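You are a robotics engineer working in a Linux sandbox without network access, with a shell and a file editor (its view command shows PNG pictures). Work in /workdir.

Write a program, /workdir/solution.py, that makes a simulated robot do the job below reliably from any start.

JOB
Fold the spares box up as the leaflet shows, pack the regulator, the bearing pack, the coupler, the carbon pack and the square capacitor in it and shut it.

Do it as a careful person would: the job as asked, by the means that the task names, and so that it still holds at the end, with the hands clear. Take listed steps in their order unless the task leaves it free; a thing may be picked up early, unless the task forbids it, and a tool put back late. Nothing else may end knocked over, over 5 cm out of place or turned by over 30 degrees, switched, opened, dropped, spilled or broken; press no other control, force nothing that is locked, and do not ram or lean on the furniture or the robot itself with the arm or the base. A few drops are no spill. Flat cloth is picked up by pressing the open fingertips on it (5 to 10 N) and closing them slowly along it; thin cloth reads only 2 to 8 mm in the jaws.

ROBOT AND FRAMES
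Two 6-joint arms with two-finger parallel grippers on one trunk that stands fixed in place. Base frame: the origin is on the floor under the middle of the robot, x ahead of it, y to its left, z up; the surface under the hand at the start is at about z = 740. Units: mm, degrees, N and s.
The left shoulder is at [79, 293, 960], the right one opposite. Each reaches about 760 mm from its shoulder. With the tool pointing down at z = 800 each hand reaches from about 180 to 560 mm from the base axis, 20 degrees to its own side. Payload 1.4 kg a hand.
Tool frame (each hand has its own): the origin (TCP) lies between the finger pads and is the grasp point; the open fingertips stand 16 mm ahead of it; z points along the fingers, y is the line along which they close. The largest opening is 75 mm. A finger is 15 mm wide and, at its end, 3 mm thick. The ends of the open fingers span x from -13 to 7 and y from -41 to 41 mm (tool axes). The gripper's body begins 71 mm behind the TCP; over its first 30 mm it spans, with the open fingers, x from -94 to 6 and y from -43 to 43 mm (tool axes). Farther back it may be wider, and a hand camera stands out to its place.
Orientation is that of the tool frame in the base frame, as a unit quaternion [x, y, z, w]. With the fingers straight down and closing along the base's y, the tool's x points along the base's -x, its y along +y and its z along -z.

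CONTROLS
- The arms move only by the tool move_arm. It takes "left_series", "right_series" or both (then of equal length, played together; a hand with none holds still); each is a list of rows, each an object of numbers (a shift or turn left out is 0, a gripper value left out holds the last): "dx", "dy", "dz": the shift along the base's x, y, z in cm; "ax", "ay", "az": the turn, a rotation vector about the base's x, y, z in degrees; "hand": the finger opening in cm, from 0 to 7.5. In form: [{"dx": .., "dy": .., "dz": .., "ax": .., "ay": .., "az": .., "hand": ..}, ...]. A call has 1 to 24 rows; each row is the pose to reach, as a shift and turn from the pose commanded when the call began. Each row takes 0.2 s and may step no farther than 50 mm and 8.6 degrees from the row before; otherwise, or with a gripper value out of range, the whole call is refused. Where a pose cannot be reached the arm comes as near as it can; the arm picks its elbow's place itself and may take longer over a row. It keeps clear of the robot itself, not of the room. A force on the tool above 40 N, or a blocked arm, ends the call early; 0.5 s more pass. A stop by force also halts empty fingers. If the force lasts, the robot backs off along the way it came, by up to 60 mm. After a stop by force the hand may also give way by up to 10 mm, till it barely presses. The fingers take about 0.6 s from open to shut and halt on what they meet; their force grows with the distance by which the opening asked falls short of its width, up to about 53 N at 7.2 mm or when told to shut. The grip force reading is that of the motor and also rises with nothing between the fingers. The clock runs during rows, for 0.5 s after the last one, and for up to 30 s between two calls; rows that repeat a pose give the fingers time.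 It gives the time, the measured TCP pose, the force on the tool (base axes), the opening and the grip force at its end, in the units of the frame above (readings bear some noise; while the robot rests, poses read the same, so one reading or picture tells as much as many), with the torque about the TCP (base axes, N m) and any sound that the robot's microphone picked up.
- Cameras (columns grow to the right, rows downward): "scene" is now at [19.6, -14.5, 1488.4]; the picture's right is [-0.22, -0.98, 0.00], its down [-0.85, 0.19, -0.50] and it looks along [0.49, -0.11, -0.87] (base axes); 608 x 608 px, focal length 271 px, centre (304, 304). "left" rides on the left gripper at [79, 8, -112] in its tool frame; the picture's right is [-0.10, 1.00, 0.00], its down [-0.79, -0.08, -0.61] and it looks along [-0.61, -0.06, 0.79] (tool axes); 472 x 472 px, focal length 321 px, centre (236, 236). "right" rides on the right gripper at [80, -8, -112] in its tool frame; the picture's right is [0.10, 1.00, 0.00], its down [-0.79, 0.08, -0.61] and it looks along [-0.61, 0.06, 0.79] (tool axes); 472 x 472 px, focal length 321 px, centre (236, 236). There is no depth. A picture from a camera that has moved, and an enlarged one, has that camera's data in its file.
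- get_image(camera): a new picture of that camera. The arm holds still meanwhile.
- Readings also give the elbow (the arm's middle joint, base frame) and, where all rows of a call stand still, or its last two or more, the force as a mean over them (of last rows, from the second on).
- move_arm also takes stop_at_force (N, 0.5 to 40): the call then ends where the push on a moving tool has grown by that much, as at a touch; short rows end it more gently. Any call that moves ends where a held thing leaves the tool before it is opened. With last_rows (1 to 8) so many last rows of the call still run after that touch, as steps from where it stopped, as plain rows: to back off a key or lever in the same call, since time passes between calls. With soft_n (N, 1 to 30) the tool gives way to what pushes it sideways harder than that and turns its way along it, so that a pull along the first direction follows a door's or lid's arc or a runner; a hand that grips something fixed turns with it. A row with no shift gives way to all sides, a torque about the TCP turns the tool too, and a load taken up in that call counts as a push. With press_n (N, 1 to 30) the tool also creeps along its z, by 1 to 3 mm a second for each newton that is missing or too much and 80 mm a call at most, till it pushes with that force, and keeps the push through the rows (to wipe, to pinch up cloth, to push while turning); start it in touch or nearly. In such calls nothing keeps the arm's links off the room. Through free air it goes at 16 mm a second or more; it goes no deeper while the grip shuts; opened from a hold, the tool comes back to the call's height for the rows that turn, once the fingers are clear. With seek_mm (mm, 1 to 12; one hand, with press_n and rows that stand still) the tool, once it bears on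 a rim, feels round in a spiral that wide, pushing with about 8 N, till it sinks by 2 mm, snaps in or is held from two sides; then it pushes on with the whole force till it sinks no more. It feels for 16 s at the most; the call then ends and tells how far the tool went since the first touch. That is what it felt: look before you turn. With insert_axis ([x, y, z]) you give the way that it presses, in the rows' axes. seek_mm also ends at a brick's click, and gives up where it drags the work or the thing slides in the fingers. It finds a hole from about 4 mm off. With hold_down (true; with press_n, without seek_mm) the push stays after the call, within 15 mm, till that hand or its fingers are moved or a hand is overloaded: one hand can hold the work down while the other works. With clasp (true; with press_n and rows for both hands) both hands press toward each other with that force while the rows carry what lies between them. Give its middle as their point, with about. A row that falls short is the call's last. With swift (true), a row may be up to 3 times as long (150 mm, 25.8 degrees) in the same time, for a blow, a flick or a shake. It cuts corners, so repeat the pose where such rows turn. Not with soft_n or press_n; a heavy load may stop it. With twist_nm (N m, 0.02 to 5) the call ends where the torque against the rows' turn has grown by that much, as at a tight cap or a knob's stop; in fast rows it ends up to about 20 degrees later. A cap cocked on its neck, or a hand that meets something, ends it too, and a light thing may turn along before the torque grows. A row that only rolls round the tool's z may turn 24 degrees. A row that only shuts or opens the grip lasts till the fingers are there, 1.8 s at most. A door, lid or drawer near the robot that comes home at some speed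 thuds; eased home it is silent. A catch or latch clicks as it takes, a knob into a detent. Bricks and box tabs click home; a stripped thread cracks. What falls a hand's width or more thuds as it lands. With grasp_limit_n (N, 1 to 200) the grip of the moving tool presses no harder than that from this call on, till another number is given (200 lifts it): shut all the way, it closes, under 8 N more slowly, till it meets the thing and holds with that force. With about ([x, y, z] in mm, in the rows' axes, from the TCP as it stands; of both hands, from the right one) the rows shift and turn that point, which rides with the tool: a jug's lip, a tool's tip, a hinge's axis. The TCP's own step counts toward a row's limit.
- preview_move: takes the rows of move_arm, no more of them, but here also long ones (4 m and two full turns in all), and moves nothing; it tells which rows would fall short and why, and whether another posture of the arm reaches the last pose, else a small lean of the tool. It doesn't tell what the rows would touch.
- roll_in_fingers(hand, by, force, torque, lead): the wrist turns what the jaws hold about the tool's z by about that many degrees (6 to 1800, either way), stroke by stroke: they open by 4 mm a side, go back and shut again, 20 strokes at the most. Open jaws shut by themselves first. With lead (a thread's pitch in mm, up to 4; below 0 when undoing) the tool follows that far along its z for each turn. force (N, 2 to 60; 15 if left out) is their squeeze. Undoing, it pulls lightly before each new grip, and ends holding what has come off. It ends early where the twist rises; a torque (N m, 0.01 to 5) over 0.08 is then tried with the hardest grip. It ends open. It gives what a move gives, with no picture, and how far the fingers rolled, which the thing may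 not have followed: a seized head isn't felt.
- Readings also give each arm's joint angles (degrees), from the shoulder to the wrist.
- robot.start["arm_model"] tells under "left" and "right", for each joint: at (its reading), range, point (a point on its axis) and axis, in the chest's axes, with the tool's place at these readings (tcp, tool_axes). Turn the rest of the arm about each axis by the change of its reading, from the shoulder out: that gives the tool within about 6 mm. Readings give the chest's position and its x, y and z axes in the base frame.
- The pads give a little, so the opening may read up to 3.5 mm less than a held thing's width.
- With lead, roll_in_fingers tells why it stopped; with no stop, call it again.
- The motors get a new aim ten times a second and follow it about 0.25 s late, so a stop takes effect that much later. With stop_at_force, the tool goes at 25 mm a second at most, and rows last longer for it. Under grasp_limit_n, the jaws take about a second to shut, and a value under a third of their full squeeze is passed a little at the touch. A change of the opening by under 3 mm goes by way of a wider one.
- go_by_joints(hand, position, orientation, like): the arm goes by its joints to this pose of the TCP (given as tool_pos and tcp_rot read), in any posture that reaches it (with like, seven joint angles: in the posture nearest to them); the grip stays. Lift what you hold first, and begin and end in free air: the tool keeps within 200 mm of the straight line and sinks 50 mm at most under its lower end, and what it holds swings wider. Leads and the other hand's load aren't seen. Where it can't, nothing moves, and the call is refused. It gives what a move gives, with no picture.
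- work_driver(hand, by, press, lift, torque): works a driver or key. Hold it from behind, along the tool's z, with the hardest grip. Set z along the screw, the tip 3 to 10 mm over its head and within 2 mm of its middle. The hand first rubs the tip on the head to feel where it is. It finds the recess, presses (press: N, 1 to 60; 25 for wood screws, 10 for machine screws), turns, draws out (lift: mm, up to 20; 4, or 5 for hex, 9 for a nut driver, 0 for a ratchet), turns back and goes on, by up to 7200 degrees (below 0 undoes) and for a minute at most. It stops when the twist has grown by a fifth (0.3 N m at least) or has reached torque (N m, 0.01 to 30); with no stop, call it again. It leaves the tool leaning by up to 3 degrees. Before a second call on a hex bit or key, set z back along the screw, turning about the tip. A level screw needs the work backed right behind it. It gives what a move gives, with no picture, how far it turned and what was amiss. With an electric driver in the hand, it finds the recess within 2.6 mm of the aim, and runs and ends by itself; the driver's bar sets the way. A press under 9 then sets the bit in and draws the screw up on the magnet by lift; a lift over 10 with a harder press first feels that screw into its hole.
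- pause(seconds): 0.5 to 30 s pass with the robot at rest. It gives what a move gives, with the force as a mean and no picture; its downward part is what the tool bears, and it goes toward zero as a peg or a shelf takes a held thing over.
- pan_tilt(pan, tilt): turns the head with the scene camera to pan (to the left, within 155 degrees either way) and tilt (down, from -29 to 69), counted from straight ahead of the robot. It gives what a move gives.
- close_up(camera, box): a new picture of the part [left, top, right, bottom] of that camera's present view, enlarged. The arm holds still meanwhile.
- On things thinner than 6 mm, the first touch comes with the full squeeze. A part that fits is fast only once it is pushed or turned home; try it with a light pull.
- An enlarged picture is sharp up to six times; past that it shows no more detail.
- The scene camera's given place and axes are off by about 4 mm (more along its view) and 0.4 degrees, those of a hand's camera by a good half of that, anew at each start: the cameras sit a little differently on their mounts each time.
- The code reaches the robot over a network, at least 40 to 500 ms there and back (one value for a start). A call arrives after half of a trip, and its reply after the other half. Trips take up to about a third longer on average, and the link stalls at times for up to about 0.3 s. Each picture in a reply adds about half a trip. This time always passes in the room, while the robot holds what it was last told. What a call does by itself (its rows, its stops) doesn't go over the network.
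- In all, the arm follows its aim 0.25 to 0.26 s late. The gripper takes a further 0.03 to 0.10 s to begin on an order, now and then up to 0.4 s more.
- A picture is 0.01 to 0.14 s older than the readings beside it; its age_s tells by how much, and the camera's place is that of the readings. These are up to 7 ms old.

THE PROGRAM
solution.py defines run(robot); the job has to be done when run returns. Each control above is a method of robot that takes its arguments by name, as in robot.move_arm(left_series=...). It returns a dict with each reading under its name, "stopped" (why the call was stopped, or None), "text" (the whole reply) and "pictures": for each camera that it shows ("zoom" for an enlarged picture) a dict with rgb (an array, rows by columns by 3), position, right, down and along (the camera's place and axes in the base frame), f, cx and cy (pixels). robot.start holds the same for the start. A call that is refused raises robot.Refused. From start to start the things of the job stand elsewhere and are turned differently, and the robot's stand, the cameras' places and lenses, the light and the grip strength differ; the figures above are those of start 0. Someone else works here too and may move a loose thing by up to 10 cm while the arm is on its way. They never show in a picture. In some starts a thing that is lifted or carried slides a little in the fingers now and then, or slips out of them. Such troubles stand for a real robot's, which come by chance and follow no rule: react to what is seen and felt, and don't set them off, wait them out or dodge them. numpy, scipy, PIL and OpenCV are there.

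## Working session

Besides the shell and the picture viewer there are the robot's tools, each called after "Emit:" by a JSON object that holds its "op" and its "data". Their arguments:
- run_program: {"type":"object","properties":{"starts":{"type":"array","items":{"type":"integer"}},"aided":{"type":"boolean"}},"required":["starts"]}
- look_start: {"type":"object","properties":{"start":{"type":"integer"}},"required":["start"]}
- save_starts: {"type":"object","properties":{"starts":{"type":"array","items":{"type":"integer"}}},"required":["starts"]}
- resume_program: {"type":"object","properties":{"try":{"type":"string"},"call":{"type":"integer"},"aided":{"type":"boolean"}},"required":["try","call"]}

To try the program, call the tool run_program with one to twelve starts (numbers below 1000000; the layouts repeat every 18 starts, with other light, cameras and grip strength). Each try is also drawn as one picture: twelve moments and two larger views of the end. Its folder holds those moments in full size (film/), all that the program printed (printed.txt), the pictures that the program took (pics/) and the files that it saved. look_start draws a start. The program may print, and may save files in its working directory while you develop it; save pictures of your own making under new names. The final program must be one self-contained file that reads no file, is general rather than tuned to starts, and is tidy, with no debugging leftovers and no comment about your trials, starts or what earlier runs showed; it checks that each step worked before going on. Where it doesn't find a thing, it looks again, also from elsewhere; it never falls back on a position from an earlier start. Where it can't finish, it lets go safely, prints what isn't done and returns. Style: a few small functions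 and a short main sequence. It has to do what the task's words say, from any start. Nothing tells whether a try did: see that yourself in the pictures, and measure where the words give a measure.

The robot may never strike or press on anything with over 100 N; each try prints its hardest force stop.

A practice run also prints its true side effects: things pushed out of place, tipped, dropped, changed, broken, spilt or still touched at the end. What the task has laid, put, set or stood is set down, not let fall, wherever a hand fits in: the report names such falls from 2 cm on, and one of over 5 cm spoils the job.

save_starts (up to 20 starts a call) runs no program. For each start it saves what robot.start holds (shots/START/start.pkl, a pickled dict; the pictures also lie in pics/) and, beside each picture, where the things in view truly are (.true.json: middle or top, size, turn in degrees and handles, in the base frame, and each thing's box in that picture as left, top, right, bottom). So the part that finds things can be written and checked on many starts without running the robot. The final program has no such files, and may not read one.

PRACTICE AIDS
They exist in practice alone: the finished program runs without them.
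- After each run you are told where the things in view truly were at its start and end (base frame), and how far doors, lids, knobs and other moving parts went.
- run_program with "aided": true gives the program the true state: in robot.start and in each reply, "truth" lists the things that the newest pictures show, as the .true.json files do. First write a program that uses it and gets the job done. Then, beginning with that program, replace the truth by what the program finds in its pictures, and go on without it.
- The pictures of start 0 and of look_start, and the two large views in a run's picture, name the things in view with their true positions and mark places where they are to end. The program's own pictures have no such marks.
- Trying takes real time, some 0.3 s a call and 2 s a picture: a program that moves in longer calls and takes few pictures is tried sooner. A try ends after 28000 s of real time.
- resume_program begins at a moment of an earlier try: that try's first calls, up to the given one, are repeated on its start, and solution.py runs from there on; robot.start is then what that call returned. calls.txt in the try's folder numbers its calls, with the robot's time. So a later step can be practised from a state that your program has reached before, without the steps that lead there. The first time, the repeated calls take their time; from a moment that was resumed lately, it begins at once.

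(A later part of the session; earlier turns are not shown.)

```bash
cd /workdir; wc -l src/*.py; cat b.sh
```

```text
   96 src/box.py
   72 src/dev.py
    9 src/e.py
  190 src/fold.py
   83 src/k.py
   91 src/lid.py
   79 src/main.py
  147 src/pack.py
  139 src/plan.py
   82 src/push.py
  164 src/rig.py
  144 src/see.py
  201 src/survey.py
  178 src/swing.py
 1675 total
cd /workdir; cat src/k.py src/box.py src/rig.py src/see.py src/plan.py src/survey.py src/fold.py src/push.py src/swing.py src/lid.py src/pack.py src/main.py src/dev.py src/e.py > solution.py; python3 tools/chk.py
```

```bash
cd /workdir; cat src/k.py src/box.py src/rig.py
```

```text
import re
from collections import namedtuple
from contextlib import contextmanager, suppress
from functools import partial
from itertools import product

import cv2
import numpy as np
from scipy.spatial.distance import cdist
from scipy.spatial.transform import Rotation

HANDS = ("left", "right")
X, Y, Z = np.eye(3)
TABLE = 740.0
PLATE = (-70, -410, 880), (156, 410, 893)
BASE = {"left": np.array([60.0, 300, 960]), "right": np.array([60.0, -300, 960])}
SENSE = {"left": np.array([-1, 1, 1, 1, -1, -1]), "right": np.ones(6)}
ZERO = np.array([0, 0, 90, 0, 90, 0])
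Q_LOW, Q_HIGH = np.array([-148, -88, -88, -88, -88, -118]), np.array([148, 118, 85, 88, 88, 118])
LINKS = np.array([[20, 0, 0], [0, 0, 264], [245, 0, 60], [74, 0, 0], [0, 0, 0], [182.3, 0, -44]])
AXES = np.array([Z, Y, Y, Y, -Z, X])
FLANGE = np.array([[0, 0, 1], [0, 1, 0], [-1, 0, 0.0]])


def unit(v):
    return v / np.linalg.norm(v, axis=-1, keepdims=True)


def rot(axis, degrees):
    """Rotation matrices about one axis, for one angle or an array of them."""
    k = np.cross(np.eye(3), unit(np.asarray(axis, float)))
    t = np.radians(degrees)[..., None, None]
    return np.eye(3) + np.sin(t) * k + (1 - np.cos(t)) * (k @ k)


def polar(radius, degrees):
    return radius * rot(Z, degrees)[..., :2, 0]


def heading(v):
    return np.degrees(np.arctan2(v[..., 1], v[..., 0]))


def best(found):
    return max(found, key=lambda one: one.score)


def rotvec(R):
    return Rotation.from_matrix(R).as_rotvec(degrees=True)


def turn(v):
    return Rotation.from_rotvec(v, degrees=True).as_matrix()


def forward(side, q):
    """Fingertip position, tool axes, joint points and joint axes for joint angles (..., 6)."""
    p, R = np.broadcast_to(BASE[side], q.shape[:-1] + (3,)), np.eye(3)
    points, axes = [], []
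    for i in range(6):
        R = R @ rot(AXES[i], q[..., i])
        points.append(p)
        axes.append(R @ AXES[i])
        p = p + R @ LINKS[i]
    return p, R @ FLANGE, np.stack(points, -2), np.stack(axes, -2)


def inverse(side, p, R):
    """Joint angles for fingertip poses, and how many degrees they stay inside the limits."""
    R = R @ FLANGE.T
    w = p - R @ LINKS[5] - BASE[side]
    pan = np.degrees(np.arctan2(w[..., 1], w[..., 0]))
    M = rot(Z, -pan) @ R
    pitch = np.arctan2(-M[..., 2, 0], M[..., 0, 0])
    a = np.hypot(w[..., 0], w[..., 1]) - LINKS[0, 0] - LINKS[3, 0] * np.cos(pitch)
    b = w[..., 2] + LINKS[3, 0] * np.sin(pitch)
    upper, fore, span = LINKS[1, 2], np.linalg.norm(LINKS[2]), np.hypot(a, b)
    bend = np.arccos(np.clip((span**2 - upper**2 - fore**2) / (2 * upper * fore), -1, 1))
    shoulder = np.arctan2(a, b) - np.arctan2(fore * np.sin(bend), upper + fore * np.cos(bend))
    elbow = bend - np.arctan2(LINKS[2, 0], LINKS[2, 2])
    q = np.degrees(np.stack([np.radians(pan), shoulder, elbow, pitch - shoulder - elbow,
                             -np.arcsin(np.clip(M[..., 1, 0], -1, 1)), np.arctan2(-M[..., 1, 2], M[..., 1, 1])], -1))
    return q, np.minimum(np.minimum(q - Q_LOW, Q_HIGH - q).min(-1), (upper + fore - span - 5) / 2)


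def span(x0, x1, y0, y1):
    return [(x0, y0), (x1, y0), (x1, y1), (x0, y1)]


def both_halves(half):
    return half + [(-x, y) for x, y in half[::-1]]


# The flat blank, x to its right side and y to the lid: panel, parent, way out of the parent, crease, outline.
CARD = 3.0
PANELS = {
    "floor": (None, Y, 0, span(-91.5, 91.5, -81.5, 81.5)),
    "front wall": ("floor", -Y, 81.5, span(-92.5, 92.5, -129.6, -81.5)),
    "wall top": ("front wall", -Y, 129.6, span(-89.3, 89.3, -136.2, -129.6)),
    "inner wall": ("wall top", -Y, 136.2,
                   both_halves([(32, -183), (35, -186), (66, -186), (69, -183), (86, -183), (89, -136.2)])),
    "back wall": ("floor", Y, 81.5, span(-92.5, 92.5, 81.5, 129.6)),
    "lid": ("back wall", Y, 129.6, span(-86.5, 86.5, 129.6, 282.6)),
    "lid flap": ("lid", Y, 282.6, both_halves([(83, 282.6), (71, 324)])),
}
for _hand, _x in (("right", 1), ("left", -1)):
    for _name, _parent, _out, _crease, _outline in (
            ("side", "floor", X * _x, 91.5, span(91.5, 139.8, -78.2, 78.2)),
            ("front ear", _hand + " side", -Y, 78.2,
             [(95.3, -138.7), (128.5, -138.7), (138, -118), (138, -78.2), (95, -78.2)]),
            ("back ear", _hand + " side", Y, 78.2, [(95, 78.2), (138, 78.2), (138, 114), (128, 134), (95, 134)]),
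            ("lid wing", "lid", X * _x, 86.5, [(86.5, 136), (95, 138), (102.5, 143), (110, 150.5), (119, 163.5),
                                               (127.4, 180), (127.4, 261.5), (86.5, 278)])):
        PANELS[f"{_hand} {_name}"] = (_parent, _out, _crease, [(x * _x, y) for x, y in _outline[::_x]])
NAMES = list(PANELS)
SIDES, EARS, WINGS = ([name for name in NAMES if kind in name] for kind in ("side", "ear", "wing"))
SLOTS = [span(32, 68.5, -78.2, -73), span(-68.5, -32, -78.2, -73)]

# The estimated state: box place and turn, crease angles, each arm's joint errors, the scene camera's error.
PLACE = [0, 1, 2]
ANGLE = {name: 2 + i for i, name in enumerate(NAMES) if i}
ERROR = {name: list(range(17 + 6 * i, 23 + 6 * i)) for i, name in enumerate(HANDS + ("scene",))}


def panel_frames(state):
    """For each panel the turn and shift that take its flat coordinates into the room."""
    frames = {"floor": (rot(Z, state[2]), np.array([state[0], state[1], TABLE + CARD / 2]))}
    for name in NAMES[1:]:
        parent, out, crease, _ = PANELS[name]
        R, t = frames[parent]
        fold = rot(np.cross(out, Z), state[ANGLE[name]])
        frames[name] = R @ fold, t + R @ (out - fold @ out) * crease
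    return frames


def outline_points(outline, step):
    """Points along a polygon and their outward normals."""
    corners = np.c_[np.array(outline, float), np.zeros(len(outline))]
    for a, b in zip(corners, np.roll(corners, -1, 0)):
        n = int(np.linalg.norm(b - a) / step)
        for k in range(n):
            yield a + (b - a) * (k + 0.5) / n, unit(np.cross(b - a, Z))


def draw_blank():
    """A map of the flat blank at 2 cells a mm that holds each panel's number, and -1 beside the card."""
    cells = np.full((1400, 1400), -1, np.int32)
    for i, outline in [(i, PANELS[name][3]) for i, name in enumerate(NAMES)] + [(-1, slot) for slot in SLOTS]:
        cv2.fillPoly(cells, [np.round(np.array(outline) * 2 + 700).astype(np.int32)], i)
    return cells


BLANK = draw_blank()


def panel_at(flat):
    cell = np.clip(np.round(flat[..., :2] * 2 + 700), 0, 1399).astype(int)
    return BLANK[cell[..., 1], cell[..., 0]]


RIM = [(i, p, n) for i, name in enumerate(NAMES) for p, n in outline_points(PANELS[name][3], 4.5)]
RIM += [(0, p, -n) for slot in SLOTS for p, n in outline_points(slot, 4.5)]
RIM_PANEL, RIM_POINT, RIM_NORMAL = map(np.array, zip(*RIM))
RIM_CUT = panel_at(RIM_POINT + 1.2 * RIM_NORMAL) < 0


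def on_panels(state, panel, flat):
    R, t = map(np.array, zip(*panel_frames(state).values()))
    return np.einsum("nij,nj->ni", R[panel], flat) + t[panel]


def card_hits(state, eye, points):
    """For each panel, the share of the way from the eye to each point at which the sight line meets it."""
    hits = []
    for i, (R, t) in enumerate(panel_frames(state).values()):
        start, way = (eye - t) @ R, (points - eye) @ R
        share = -start[2] / (way[:, 2] + 1e-9)
        hits.append(np.where((share > 0) & (panel_at(start + way * share[:, None]) == i), share, np.inf))
    return np.array(hits)


Step = namedtuple("Step", "tip axes width force", defaults=(np.zeros(3),))
STIFFNESS = np.radians([80, 80, 80, 10, 10, 10]) * 1000
FRICTION = np.array([[-0.42, -1.15, -1.4, -1.05, -1.05, -0.9], [0.42, 1.15, 0.78, 1.35, 1.05, 0.9]])


class Trouble(Exception):
    """A step did not work."""


def other(side):
    return HANDS[side == "left"]


def joint_load(side, q, force):
    """How far the soft joints must be aimed past their place to push with this force at the fingertips."""
    tip, _, points, axes = forward(side, q)
    levers = np.cross(axes, tip[..., None, :] - points)
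    load = (levers * force[..., None, :]).sum(-1) / STIFFNESS
    lead = np.linalg.norm((np.radians(load)[..., None] * levers).sum(-2), axis=-1, keepdims=True)
    return load * np.minimum(1, 105 / (lead + 1e-9))


def friction_scale(q):
    reach = np.hypot(*(forward("left", q)[2][4] - BASE["left"])[:2])
    return np.array([1, np.interp(reach, [330, 500], [1, 1.6]), 1, 1, 1, 1])


class Arm:
    """What one arm reads and what it was last told."""

    def __init__(self, side, reply):
        self.side, self.friction, self.way = side, FRICTION.copy(), np.zeros(6)
        self.read(reply)
        self.width = self.jaws = self.opening
        self.relax()

    def read(self, reply):
        self.axes = Rotation.from_quat(reply[self.side + "_tcp_rot"]).as_matrix()
        self.tcp = np.array(reply[self.side + "_tool_pos"])
        self.q = self.expected = inverse(self.side, self.tcp + 16 * self.axes[:, 2], self.axes)[0]
        self.opening, self.grip = reply[self.side + "_width"], reply[self.side + "_gripper_force"]
        self.force = np.array(reply[self.side + "_ft_force"])

    def relax(self):
        self.goal, self.load, self.told, self.aim = self.q, np.zeros(6), self.q, (self.tcp, self.axes)

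    def drag(self):
        """How far the joints trail their aims, for the way that each has last turned."""
        return (self.friction.sum(0) + self.way * np.ptp(self.friction, axis=0) * friction_scale(self.expected)) / 2

    def learn_friction(self):
        self.friction += 0.25 * np.clip(self.goal - self.q, -0.6, 0.6) * [self.way == -1, self.way == 1]

    def aims(self, goal, load, width, count):
        """Joint aims and openings on the way to a goal, each set ahead by the friction and the load."""
        for share in np.arange(1, count + 1) / count:
            q = self.goal + (goal - self.goal) * share
            self.way, self.expected = np.clip(self.way + (q - self.expected) / 0.15, -1, 1), q
            told = q + self.drag() + self.load + (load - self.load) * share
            yield np.clip(told, Q_LOW + 0.5, Q_HIGH - 0.5), self.width + (width - self.width) * share
        self.goal, self.load, self.width = goal, load, width

    def bridged(self, aims):
        """The aims, with more put in where a row would be too long."""
        return [(q, width) for start, (end, width) in zip([self.told] + [q for q, _ in aims], aims)
                for q in np.linspace(start, end, rows_between(self.side, start, end, 44, 8) + 1)[1:]]

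    def rows(self, aims):
        """Rows for move_arm."""
        rows, (start, start_axes) = [], self.aim
        for self.told, width in aims:
            tip, axes = forward(self.side, self.told)[:2]
            self.aim = tip - 16 * axes[:, 2], axes
            self.jaws = np.clip(width, 0, 75) if abs(width - self.jaws) > 3.1 or width >= 75 else self.jaws
            values = *(self.aim[0] - start) / 10, *rotvec(axes @ start_axes.T), self.jaws / 10
            rows.append(dict(zip(("dx", "dy", "dz", "ax", "ay", "az", "hand"), map(float, values))))
        return rows


def rows_between(side, a, b, mm, degrees):
    tip, axes = forward(side, np.array([a, b]))[:2]
    angle = max(np.linalg.norm(rotvec(axes[1] @ axes[0].T)), np.abs(a - b).max())
    return int(max(np.linalg.norm(tip[1] - tip[0]) / mm, angle / degrees)) + 1


class Rig:
    """The robot, and what is known of it and of the box."""

    def __init__(self, robot):
        self.robot = robot
        self.arms = {side: Arm(side, robot.start) for side in HANDS}
        self.state, self.packed, self.clicks = np.zeros(35), [], 0
        self.spread = np.diag(np.r_[10, 10, 3, np.full(14, 0.1), np.tile([1, 1, 1, 1.5, 1.5, 1.5], 2),
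                                    4, 4, 6, 0.4, 0.4, 0.4] ** 2)

    def doubt(self, index, by):
        self.spread[index, index] += np.square(by)

    def joints(self, side):
        return self.arms[side].q + self.state[ERROR[side]]

    def tool(self, side):
        return Step(*forward(side, self.joints(side))[:2], self.arms[side].opening)

    def read(self, reply):
        self.clicks += str(reply.get("heard")).count("click")
        for arm in self.arms.values():
            arm.read(reply)

    def send(self, side, aims, grip):
        """Play joint aims. Where card slips from the jaws the robot goes slack: then both arms take up their aims again."""
        arm, mate = self.arms[side], self.arms[other(side)]
        while aims:
            aims, held = arm.bridged(aims), [(mate.told, mate.width)]
            reply = self.robot.move_arm(**{side + "_series": arm.rows(aims[:24])}, grasp_limit_n=grip)
            self.read(reply)
            stop = reply["stopped"] or ""
            if "left the tool" in stop:
                note(self, "LEFT TOOL")
                for each in (arm, mate):
                    each.told, each.aim = each.q, (each.tcp, each.axes)
                self.send(mate.side, held, 200)
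            elif stop or "out of reach" in reply["text"]:
                self.recover(side, bool(stop))
                raise Trouble(f"the {side} arm was stopped: {stop or reply['text'].split('as the arm can')[1][:100]}")
            aims = aims[int(re.search(r"row (\d+)|$", stop)[1] or 24):]

    def recover(self, side, slack):
        """Find out what the arms are told after a call that ended early."""
        arm = self.arms[side]
        if slack:
            self.arms[other(side)].relax()
        else:
            self.read(self.robot.go_by_joints(hand=side, position=(arm.tcp + 10 * Z).tolist(),
                                              orientation=Rotation.from_matrix(arm.axes).as_quat().tolist()))
        arm.relax()

    def move(self, side, steps, pace=30, grip=200, rest=0):
        """Take a hand through the steps at so many mm a row."""
        arm, aims = self.arms[side], []
        for step in steps:
            q = inverse(side, step.tip, step.axes)[0]
            goal, load = q - self.state[ERROR[side]], joint_load(side, q, step.force)
            count = rows_between(side, arm.goal + arm.load / 3, goal + load / 3, pace, min(7, pace / 2))
            aims += arm.aims(goal, load, step.width, count)
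        self.send(side, aims + aims[-1:] * rest, grip)

    def guide(self, side, steps, most, tries=3, near=2.5, pace=10, grip=200):
        """Take a hand through the steps against a load, pushing harder or less as it lags or leads."""
        force = steps[0].force
        for step in steps:
            for _ in range(tries):
                self.move(side, [step._replace(force=force)], pace, grip)
                tip, _, points, axes = forward(side, self.joints(side))
                levers, miss = np.cross(axes, tip - points), step.tip - tip
                force = force + np.linalg.solve(levers.T @ (levers / np.degrees(STIFFNESS)[:, None]), miss)
                force[2] = min(force[2], 2)
                force *= min(1, most / (np.linalg.norm(force) + 1e-9))
                if np.linalg.norm(miss) < near:
                    break
            tell(self, "guide", side)
        return force
```

```bash
cd /workdir; cat src/see.py src/plan.py
```

```text
class View:
    """One picture with its camera, whose place is corrected by the estimated errors."""

    def __init__(self, rig, camera, picture):
        self.camera, self.rgb, self.f = camera, np.asarray(picture["rgb"]), picture["f"]
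        self.centre = np.array([picture["cx"], picture["cy"]]) - 0.5
        self.eye = np.array(picture["position"], float)
        self.axes = np.array([picture["right"], picture["down"], picture["along"]]).T
        self.q = {side: rig.arms[side].q for side in HANDS}
        self.balls = {side: balls(side, rig.joints(side), rig.arms[side].opening) for side in HANDS}
        if camera in HANDS:
            tip, axes = forward(camera, self.q[camera])[:2]
            self.eye, self.axes, self.opening = (self.eye - tip) @ axes, axes.T @ self.axes, rig.arms[camera].opening
        self.smooth = cv2.GaussianBlur(self.rgb.astype(np.float32), (0, 0), 0.8)
        self.light = self.smooth.sum(2) + 20
        self.brown = (self.smooth[..., 0] - self.smooth[..., 2]) / self.light

    def pose(self, state):
        error = state[ERROR[self.camera]]
        if self.camera == "scene":
            return self.eye + error[:3], turn(error[3:]) @ self.axes
        tip, axes = forward(self.camera, self.q[self.camera] + error)[:2]
        return tip + axes @ self.eye, axes @ self.axes

    def project(self, state, points):
        eye, axes = self.pose(state)
        local = (points - eye) @ axes
        return self.centre + self.f * local[..., :2] / np.maximum(local[..., 2:], 1)

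    def hidden(self, state):
        """The pixels that the robot itself may cover."""
        mask = np.zeros(self.light.shape, np.uint8)
        eye, axes = self.pose(state)
        for side, (centres, radii) in self.balls.items():
            for centre, radius in zip(centres, radii):
                if side != self.camera and (centre - eye) @ axes[:, 2] > radius + 15:
                    ring = self.project(state, centre + (radius + 8) * SPHERE)
                    cv2.fillConvexPoly(mask, cv2.convexHull(ring.astype(np.int32)), 1)
        if self.camera == "scene":
            plate = np.c_[span(-70, 162, -415, 415), np.full(4, 893)]
            cv2.fillConvexPoly(mask, self.project(state, plate).astype(np.int32), 1)
        else:
            tip, R = forward(self.camera, self.q[self.camera] + state[ERROR[self.camera]])[:2]
            for solid in (FINGER + self.opening / 2 * Y, (FINGER + self.opening / 2 * Y) * (1, -1, 1), PALM):
                cv2.fillConvexPoly(mask, cv2.convexHull(self.project(state, tip + solid @ R.T).astype(np.int32)), 1)
        return mask


SPHERE = unit(np.array([p for p in np.ndindex(4, 4, 4)]) - 1.5)
FINGER = np.array([(x, y, z) for back, thick, z in ((-10, 6, 4), (-54, 18, -46), (-98, 30, -76)) for x in (10, back) for y in (-4, thick)])
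PALM = np.array(list(product((-98, 10), (-72, 72), (-68, -100))))
FINGER_BALLS = np.array([[0, 2, -7, 7], [-8, 4, -28, 14], [-22, 8, -58, 24], [-65, 8, -72, 20]])
HAND_BALLS = np.array([[-14, 24, -102, 26], [-14, -24, -102, 26], [-74, 24, -102, 26], [-74, -24, -102, 26],
                       [-44, 0, -140, 34], [80, 0, -128, 24], [40, 0, -130, 14]])


def balls(side, q, width):
    """Centres and radii of balls that cover an arm, fingers first."""
    tip, R, points, axes = forward(side, q)
    centres = [tip + R @ (x, y * s, z) + R[..., 1] * np.asarray(width)[..., None] * s / 2
               for x, y, z, _ in FINGER_BALLS for s in (1, -1)]
    centres += [tip + R @ ball[:3] for ball in HAND_BALLS]
    shoulder, elbow, wrist, hub = (points[..., i, :] for i in range(1, 5))
    centres += [hub, hub - 60 * axes[..., 4, :], wrist + 25 * axes[..., 3, :], wrist - 25 * axes[..., 3, :]]
    centres += [wrist + (elbow - wrist) * t for t in (0.2, 0.4, 0.6, 0.8, 1)]
    centres += [elbow + (shoulder - elbow) * t for t in (0.25, 0.5, 0.75, 1)]
    radii = np.r_[FINGER_BALLS[:, 3].repeat(2), HAND_BALLS[:, 3], 36, 38, 38, 38, 42, 45, 50, 60, 65, 50, 50, 50, 55]
    return np.stack(centres, -2), radii


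def sample(image, pixels, outside):
    pixels = pixels.astype(np.float32)
    return cv2.remap(image, pixels[..., 0], pixels[..., 1], cv2.INTER_LINEAR, borderValue=outside)


def visible_rim(view, state):
    """The rim points in sight, each on the face that forms the outline, with its normal in the picture."""
    eye = view.pose(state)[0]
    at = lambda shift: on_panels(state, RIM_PANEL, RIM_POINT + shift)
    middle = at(0)
    sight = unit(middle - eye)
    outward = unit(np.cross(at(np.cross(Z, RIM_NORMAL)) - middle, sight))
    outward *= np.sign(((at(RIM_NORMAL) - middle) * outward).sum(1))[:, None]
    up = ((at(Z) - middle) * outward).sum(1)[:, None]
    ahead = ((at(RIM_NORMAL) - middle) * outward).sum(1)[:, None]
    shift = CARD / 2 * np.where(RIM_CUT[:, None], np.sign(up) * Z, up * Z + ahead * RIM_NORMAL)
    point = at(shift)
    pixels = view.project(state, point)
    normal = unit(view.project(state, point + outward) - pixels + 1e-9)
    first = np.minimum(*[card_hits(state, eye, point + outward * mm).min(0) for mm in (0.7, 3.5)])
    return RIM_POINT + shift, pixels, normal, first


def match_rim(view, state, hidden, reach):
    """Pairs of a point on the card's outline and the edge found for it within so many pixels."""
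    flat, pixels, normal, behind = visible_rim(view, state)
    along = np.arange(-reach - 1, reach + 1.1, 0.5)
    line = pixels[:, None] + along[:, None] * normal[:, None]
    brown = np.where(sample(hidden, line, 1) > 0, np.nan, sample(view.brown, line, np.nan))
    drop = np.nan_to_num(brown[:, :-4] - brown[:, 4:])
    found = (drop.max(1) > 0.03) & np.isinf(behind) & ~np.isnan(brown[:, len(along) // 2])
    edge = pixels + along[drop.argmax(1) + 2, None] * normal
    return RIM_PANEL[found], flat[found], edge[found], normal[found]


def fit(rig, views):
    """Update the state so that the card's outline lies on the edges in the pictures."""
    prior, weight = rig.state.copy(), np.linalg.inv(rig.spread)
    state, masks = prior.copy(), [view.hidden(prior) for view in views]
    for reach in (30, 22, 15, 10, 7, 5, 3, 3):
        matches = [match_rim(view, state, mask, reach) for view, mask in zip(views, masks)]
        miss = lambda s: np.concatenate([((view.project(s, on_panels(s, panel, flat)) - edge) * normal).sum(1)
                                         for view, (panel, flat, edge, normal) in zip(views, matches)])
        base = miss(state)
        slope = np.array([(miss(state + 0.01 * e) - base) / 0.01 for e in np.eye(len(state))]).T
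        change = np.zeros(len(state))
        for scale in np.geomspace(reach, max(0.7, reach / 8), 6):
            trust = slope.T / (1 + ((base + slope @ change) / scale) ** 2) / max(3, reach) ** 2
            change = np.linalg.solve(trust @ slope + weight, weight @ (prior - state) - trust @ base)
        state += change
    rig.state, rig.spread = state, np.linalg.inv(trust @ slope + weight)
    return np.sum(np.abs(base + slope @ change) < 1.5)


def scene_view(rig, points):
    """An enlarged picture from the head that holds these points."""
    pixels = rig.overview.project(rig.state, points)
    size = len(rig.overview.rgb)
    side = int(np.clip(np.ptp(pixels, axis=0).max() + 24, size / 6, size))
    left, top = np.clip((pixels.min(0) + pixels.max(0) - side) / 2, 0, size - side).astype(int).tolist()
    reply = rig.robot.close_up(camera="scene", box=[left, top, left + side, top + side])
    return View(rig, "scene", reply["pictures"]["zoom"])


def hand_view(rig, side):
    rig.doubt(ERROR[side], [0.2, 0.2, 0.2, 0.35, 0.35, 0.35])
    return View(rig, side, rig.robot.get_image(camera=side)["pictures"][side])


def look(rig, *cameras):
    rim = on_panels(rig.state, RIM_PANEL, RIM_POINT)
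    return fit(rig, [scene_view(rig, rim) if camera == "scene" else hand_view(rig, camera) for camera in cameras])


def to_block(points, low, high):
    return np.linalg.norm(points - np.clip(points, low, high), axis=-1)


def off_plate(centres, radii):
    return (to_block(centres[..., 4:-4, :], *PLATE) - radii[4:-4]).min(-1) - 34


def freedom(rig, side, q, width, avoid=None, beside=None):
    """The least room, in mm, that an arm has at these joint angles: to the robot, the room and what it must avoid."""
    centres, radii = balls(side, q, width)
    room = np.minimum(off_plate(centres, radii), (rig.room.distance(centres[..., :-4, :]) - radii[:-4]).min(-1))
    room = np.minimum(room, 3 * (centres[..., 4:, 2] - TABLE - radii[4:] + 5).min(-1))
    for spots, size in filter(None, (avoid, beside, rig.room.things())):
        gaps = cdist(centres.reshape(-1, 3), spots) - size
        room = np.minimum(room, (gaps.min(1).reshape(centres.shape[:-1]) - radii).min(-1))
    return room


SPOTS = np.r_[RIM_POINT[::3], [(x, y, 0) for x in range(-60, 61, 30) for y in range(160, 270, 30)]]
SPOT_PANEL = np.r_[RIM_PANEL[::3], np.full(20, NAMES.index("lid"))]


def card_spots(state, but=()):
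    """The raised panels, as things to keep clear of."""
    spots = on_panels(state, SPOT_PANEL, SPOTS)
    keep = (spots[:, 2] > TABLE + 8) & ~np.isin(SPOT_PANEL, [NAMES.index(name) for name in but])
    return (spots[keep], -6) if keep.any() else None


def postures(side, steps):
    """Joint angles, their slack, the openings and the forces along a path, or along many paths at once."""
    tips, axes = (np.stack(np.broadcast_arrays(*(step[i] for step in steps)), -2 - i) for i in (0, 1))
    return *inverse(side, tips, axes), *(np.array([step[i] for step in steps], float) for i in (2, 3))


def ease(rig, side, steps, avoid=None, beside=None):
    """How easily an arm takes a path, from 0 (just so) to 20 (with room to spare)."""
    q, slack, widths, forces = postures(side, steps)
    score = np.array(np.minimum(2 * (slack.min(-1) - 2), 20))
    hopeful = score >= min(-10, score.max())
    q = q[hopeful]
    pressing = np.minimum(off_plate(*balls(side, q + joint_load(side, q, forces), widths)),
                          np.where(forces[:, 2] < -10, rig.room.inside_edge(forward(side, q)[0]) - 25, 99))
    score[hopeful] = np.minimum(score[hopeful], np.minimum(freedom(rig, side, q, widths, avoid, beside), pressing).min(-1))
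    return np.where(hopeful, score, score - 100)


def swept(side, steps, margin):
    q, _, widths, _ = postures(side, steps)
    centres, radii = balls(side, q, widths)
    return centres.reshape(-1, 3), np.tile(radii, len(steps)) + margin


# A plan's path gives, for a state of the box, the hand's steps in stages.
Plan = namedtuple("Plan", "score side path")
DISLIKE = dict(along=1.5, skew=8, lean=5, sway=3, first=1.5, last=4, x=1.5, y=2)


def plans(rig, state, maker, choices, touches=(), sides=HANDS, beside=None):
    """The easiest ways, best first, to take a path: by which hand and with which of the choices."""
    table = np.array(list(product(*choices.values())), float)
    cost = np.abs(table) / (np.abs(table).max(0) + 1e-9) @ [DISLIKE.get(name, 0) for name in choices]
    found = []
    for side in sides:
        steps = sum(maker(state, side, **dict(zip(choices, table.T))), [])
        scores = ease(rig, side, steps[::2], card_spots(state, touches), beside) - (cost - cost.min())
        found += [Plan(scores[i], side, partial(maker, side=side, **dict(zip(choices, table[i])))) for i in np.argsort(-scores)[:5]]
    return sorted(found, key=lambda plan: -plan.score)


def worst(team):
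    return min(plan.score for plan in team)


def single(rig, maker, choices, touches):
    """A planner for work that takes one hand."""
    return lambda state: plans(rig, state, maker, choices, touches)[:1]


def standing(rig, side):
    return balls(side, rig.joints(side), rig.arms[side].opening)


def raised(step, by):
    return step._replace(tip=step.tip + by * Z, force=np.zeros(3))


def drawn_back(step, by):
    return step._replace(tip=step.tip - by * step.axes[..., 2], force=np.zeros(3))


def travel(rig, side, goal, grip=200):
    """Take a hand through free air to a pose, by the lowest way that is clear."""
    start, end = rig.joints(side), inverse(side, goal.tip, goal.axes)[0]
    ways, shares = [], np.r_[1:12, 11.6, 11.9, 12][:, None] / 12
    for lift, swing in product((0, 6, 12, 20, 30, 42), (0, 15, 35)):
        detour = np.array([swing * np.sign(BASE[side][1]), -lift, -lift / 4, lift / 2, 0, 0])
        q = start + (end - start) * (1 - np.cos(np.pi * shares)) / 2 + detour * np.sin(np.pi * shares)
        q = np.clip(q, Q_LOW + 2, Q_HIGH - 2)
        room = freedom(rig, side, q, np.full(len(q), goal.width), card_spots(rig.state), standing(rig, other(side)))
        ways.append((np.sum(np.minimum(room - 25, 0) ** 2) + lift + swing, q))
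    q = min(ways, key=lambda way: way[0])[1]
    rig.move(side, [Step(*forward(side, row)[:2], goal.width) for row in q], 40, grip)
    rig.arms[side].learn_friction()


def parked(side, pan):
    return Step(*forward(side, np.array([pan, -45, 25, 55, 0, 0]))[:2], 75)


def park(rig, *sides):
    """Draw arms back to where they hide least of the table."""
    for side in sides:
        goal = parked(side, heading(-rig.room.edge[0]) + (45 if side == "left" else 0))
        if np.linalg.norm(goal.tip - rig.tool(side).tip) > 30:
            travel(rig, side, goal._replace(width=rig.arms[side].width))


def approach(rig, plan):
    """Go to the head of a planned path, look from there, and give the path for what is seen."""
    travel(rig, plan.side, plan.path(rig.state)[0][0])
    look(rig, plan.side)
    return plan.path(rig.state)


def withdraw(rig):
    """Let go with both hands, lift them clear and draw them back."""
    for side in HANDS:
        here = rig.tool(side)
        if here.tip[2] < TABLE + 130:
            loose = here._replace(width=min(75, here.width + 14))
            ways = [[loose, raised(drawn_back(loose, back), up)] for back, up in ((0, 90), (45, 55), (80, 0), (35, 20))]
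            with suppress(Trouble):
                rig.move(side, max(ways, key=lambda way: min(5, ease(rig, side, way[1:]))), 12)
    with suppress(Trouble):
        park(rig, *HANDS)
```

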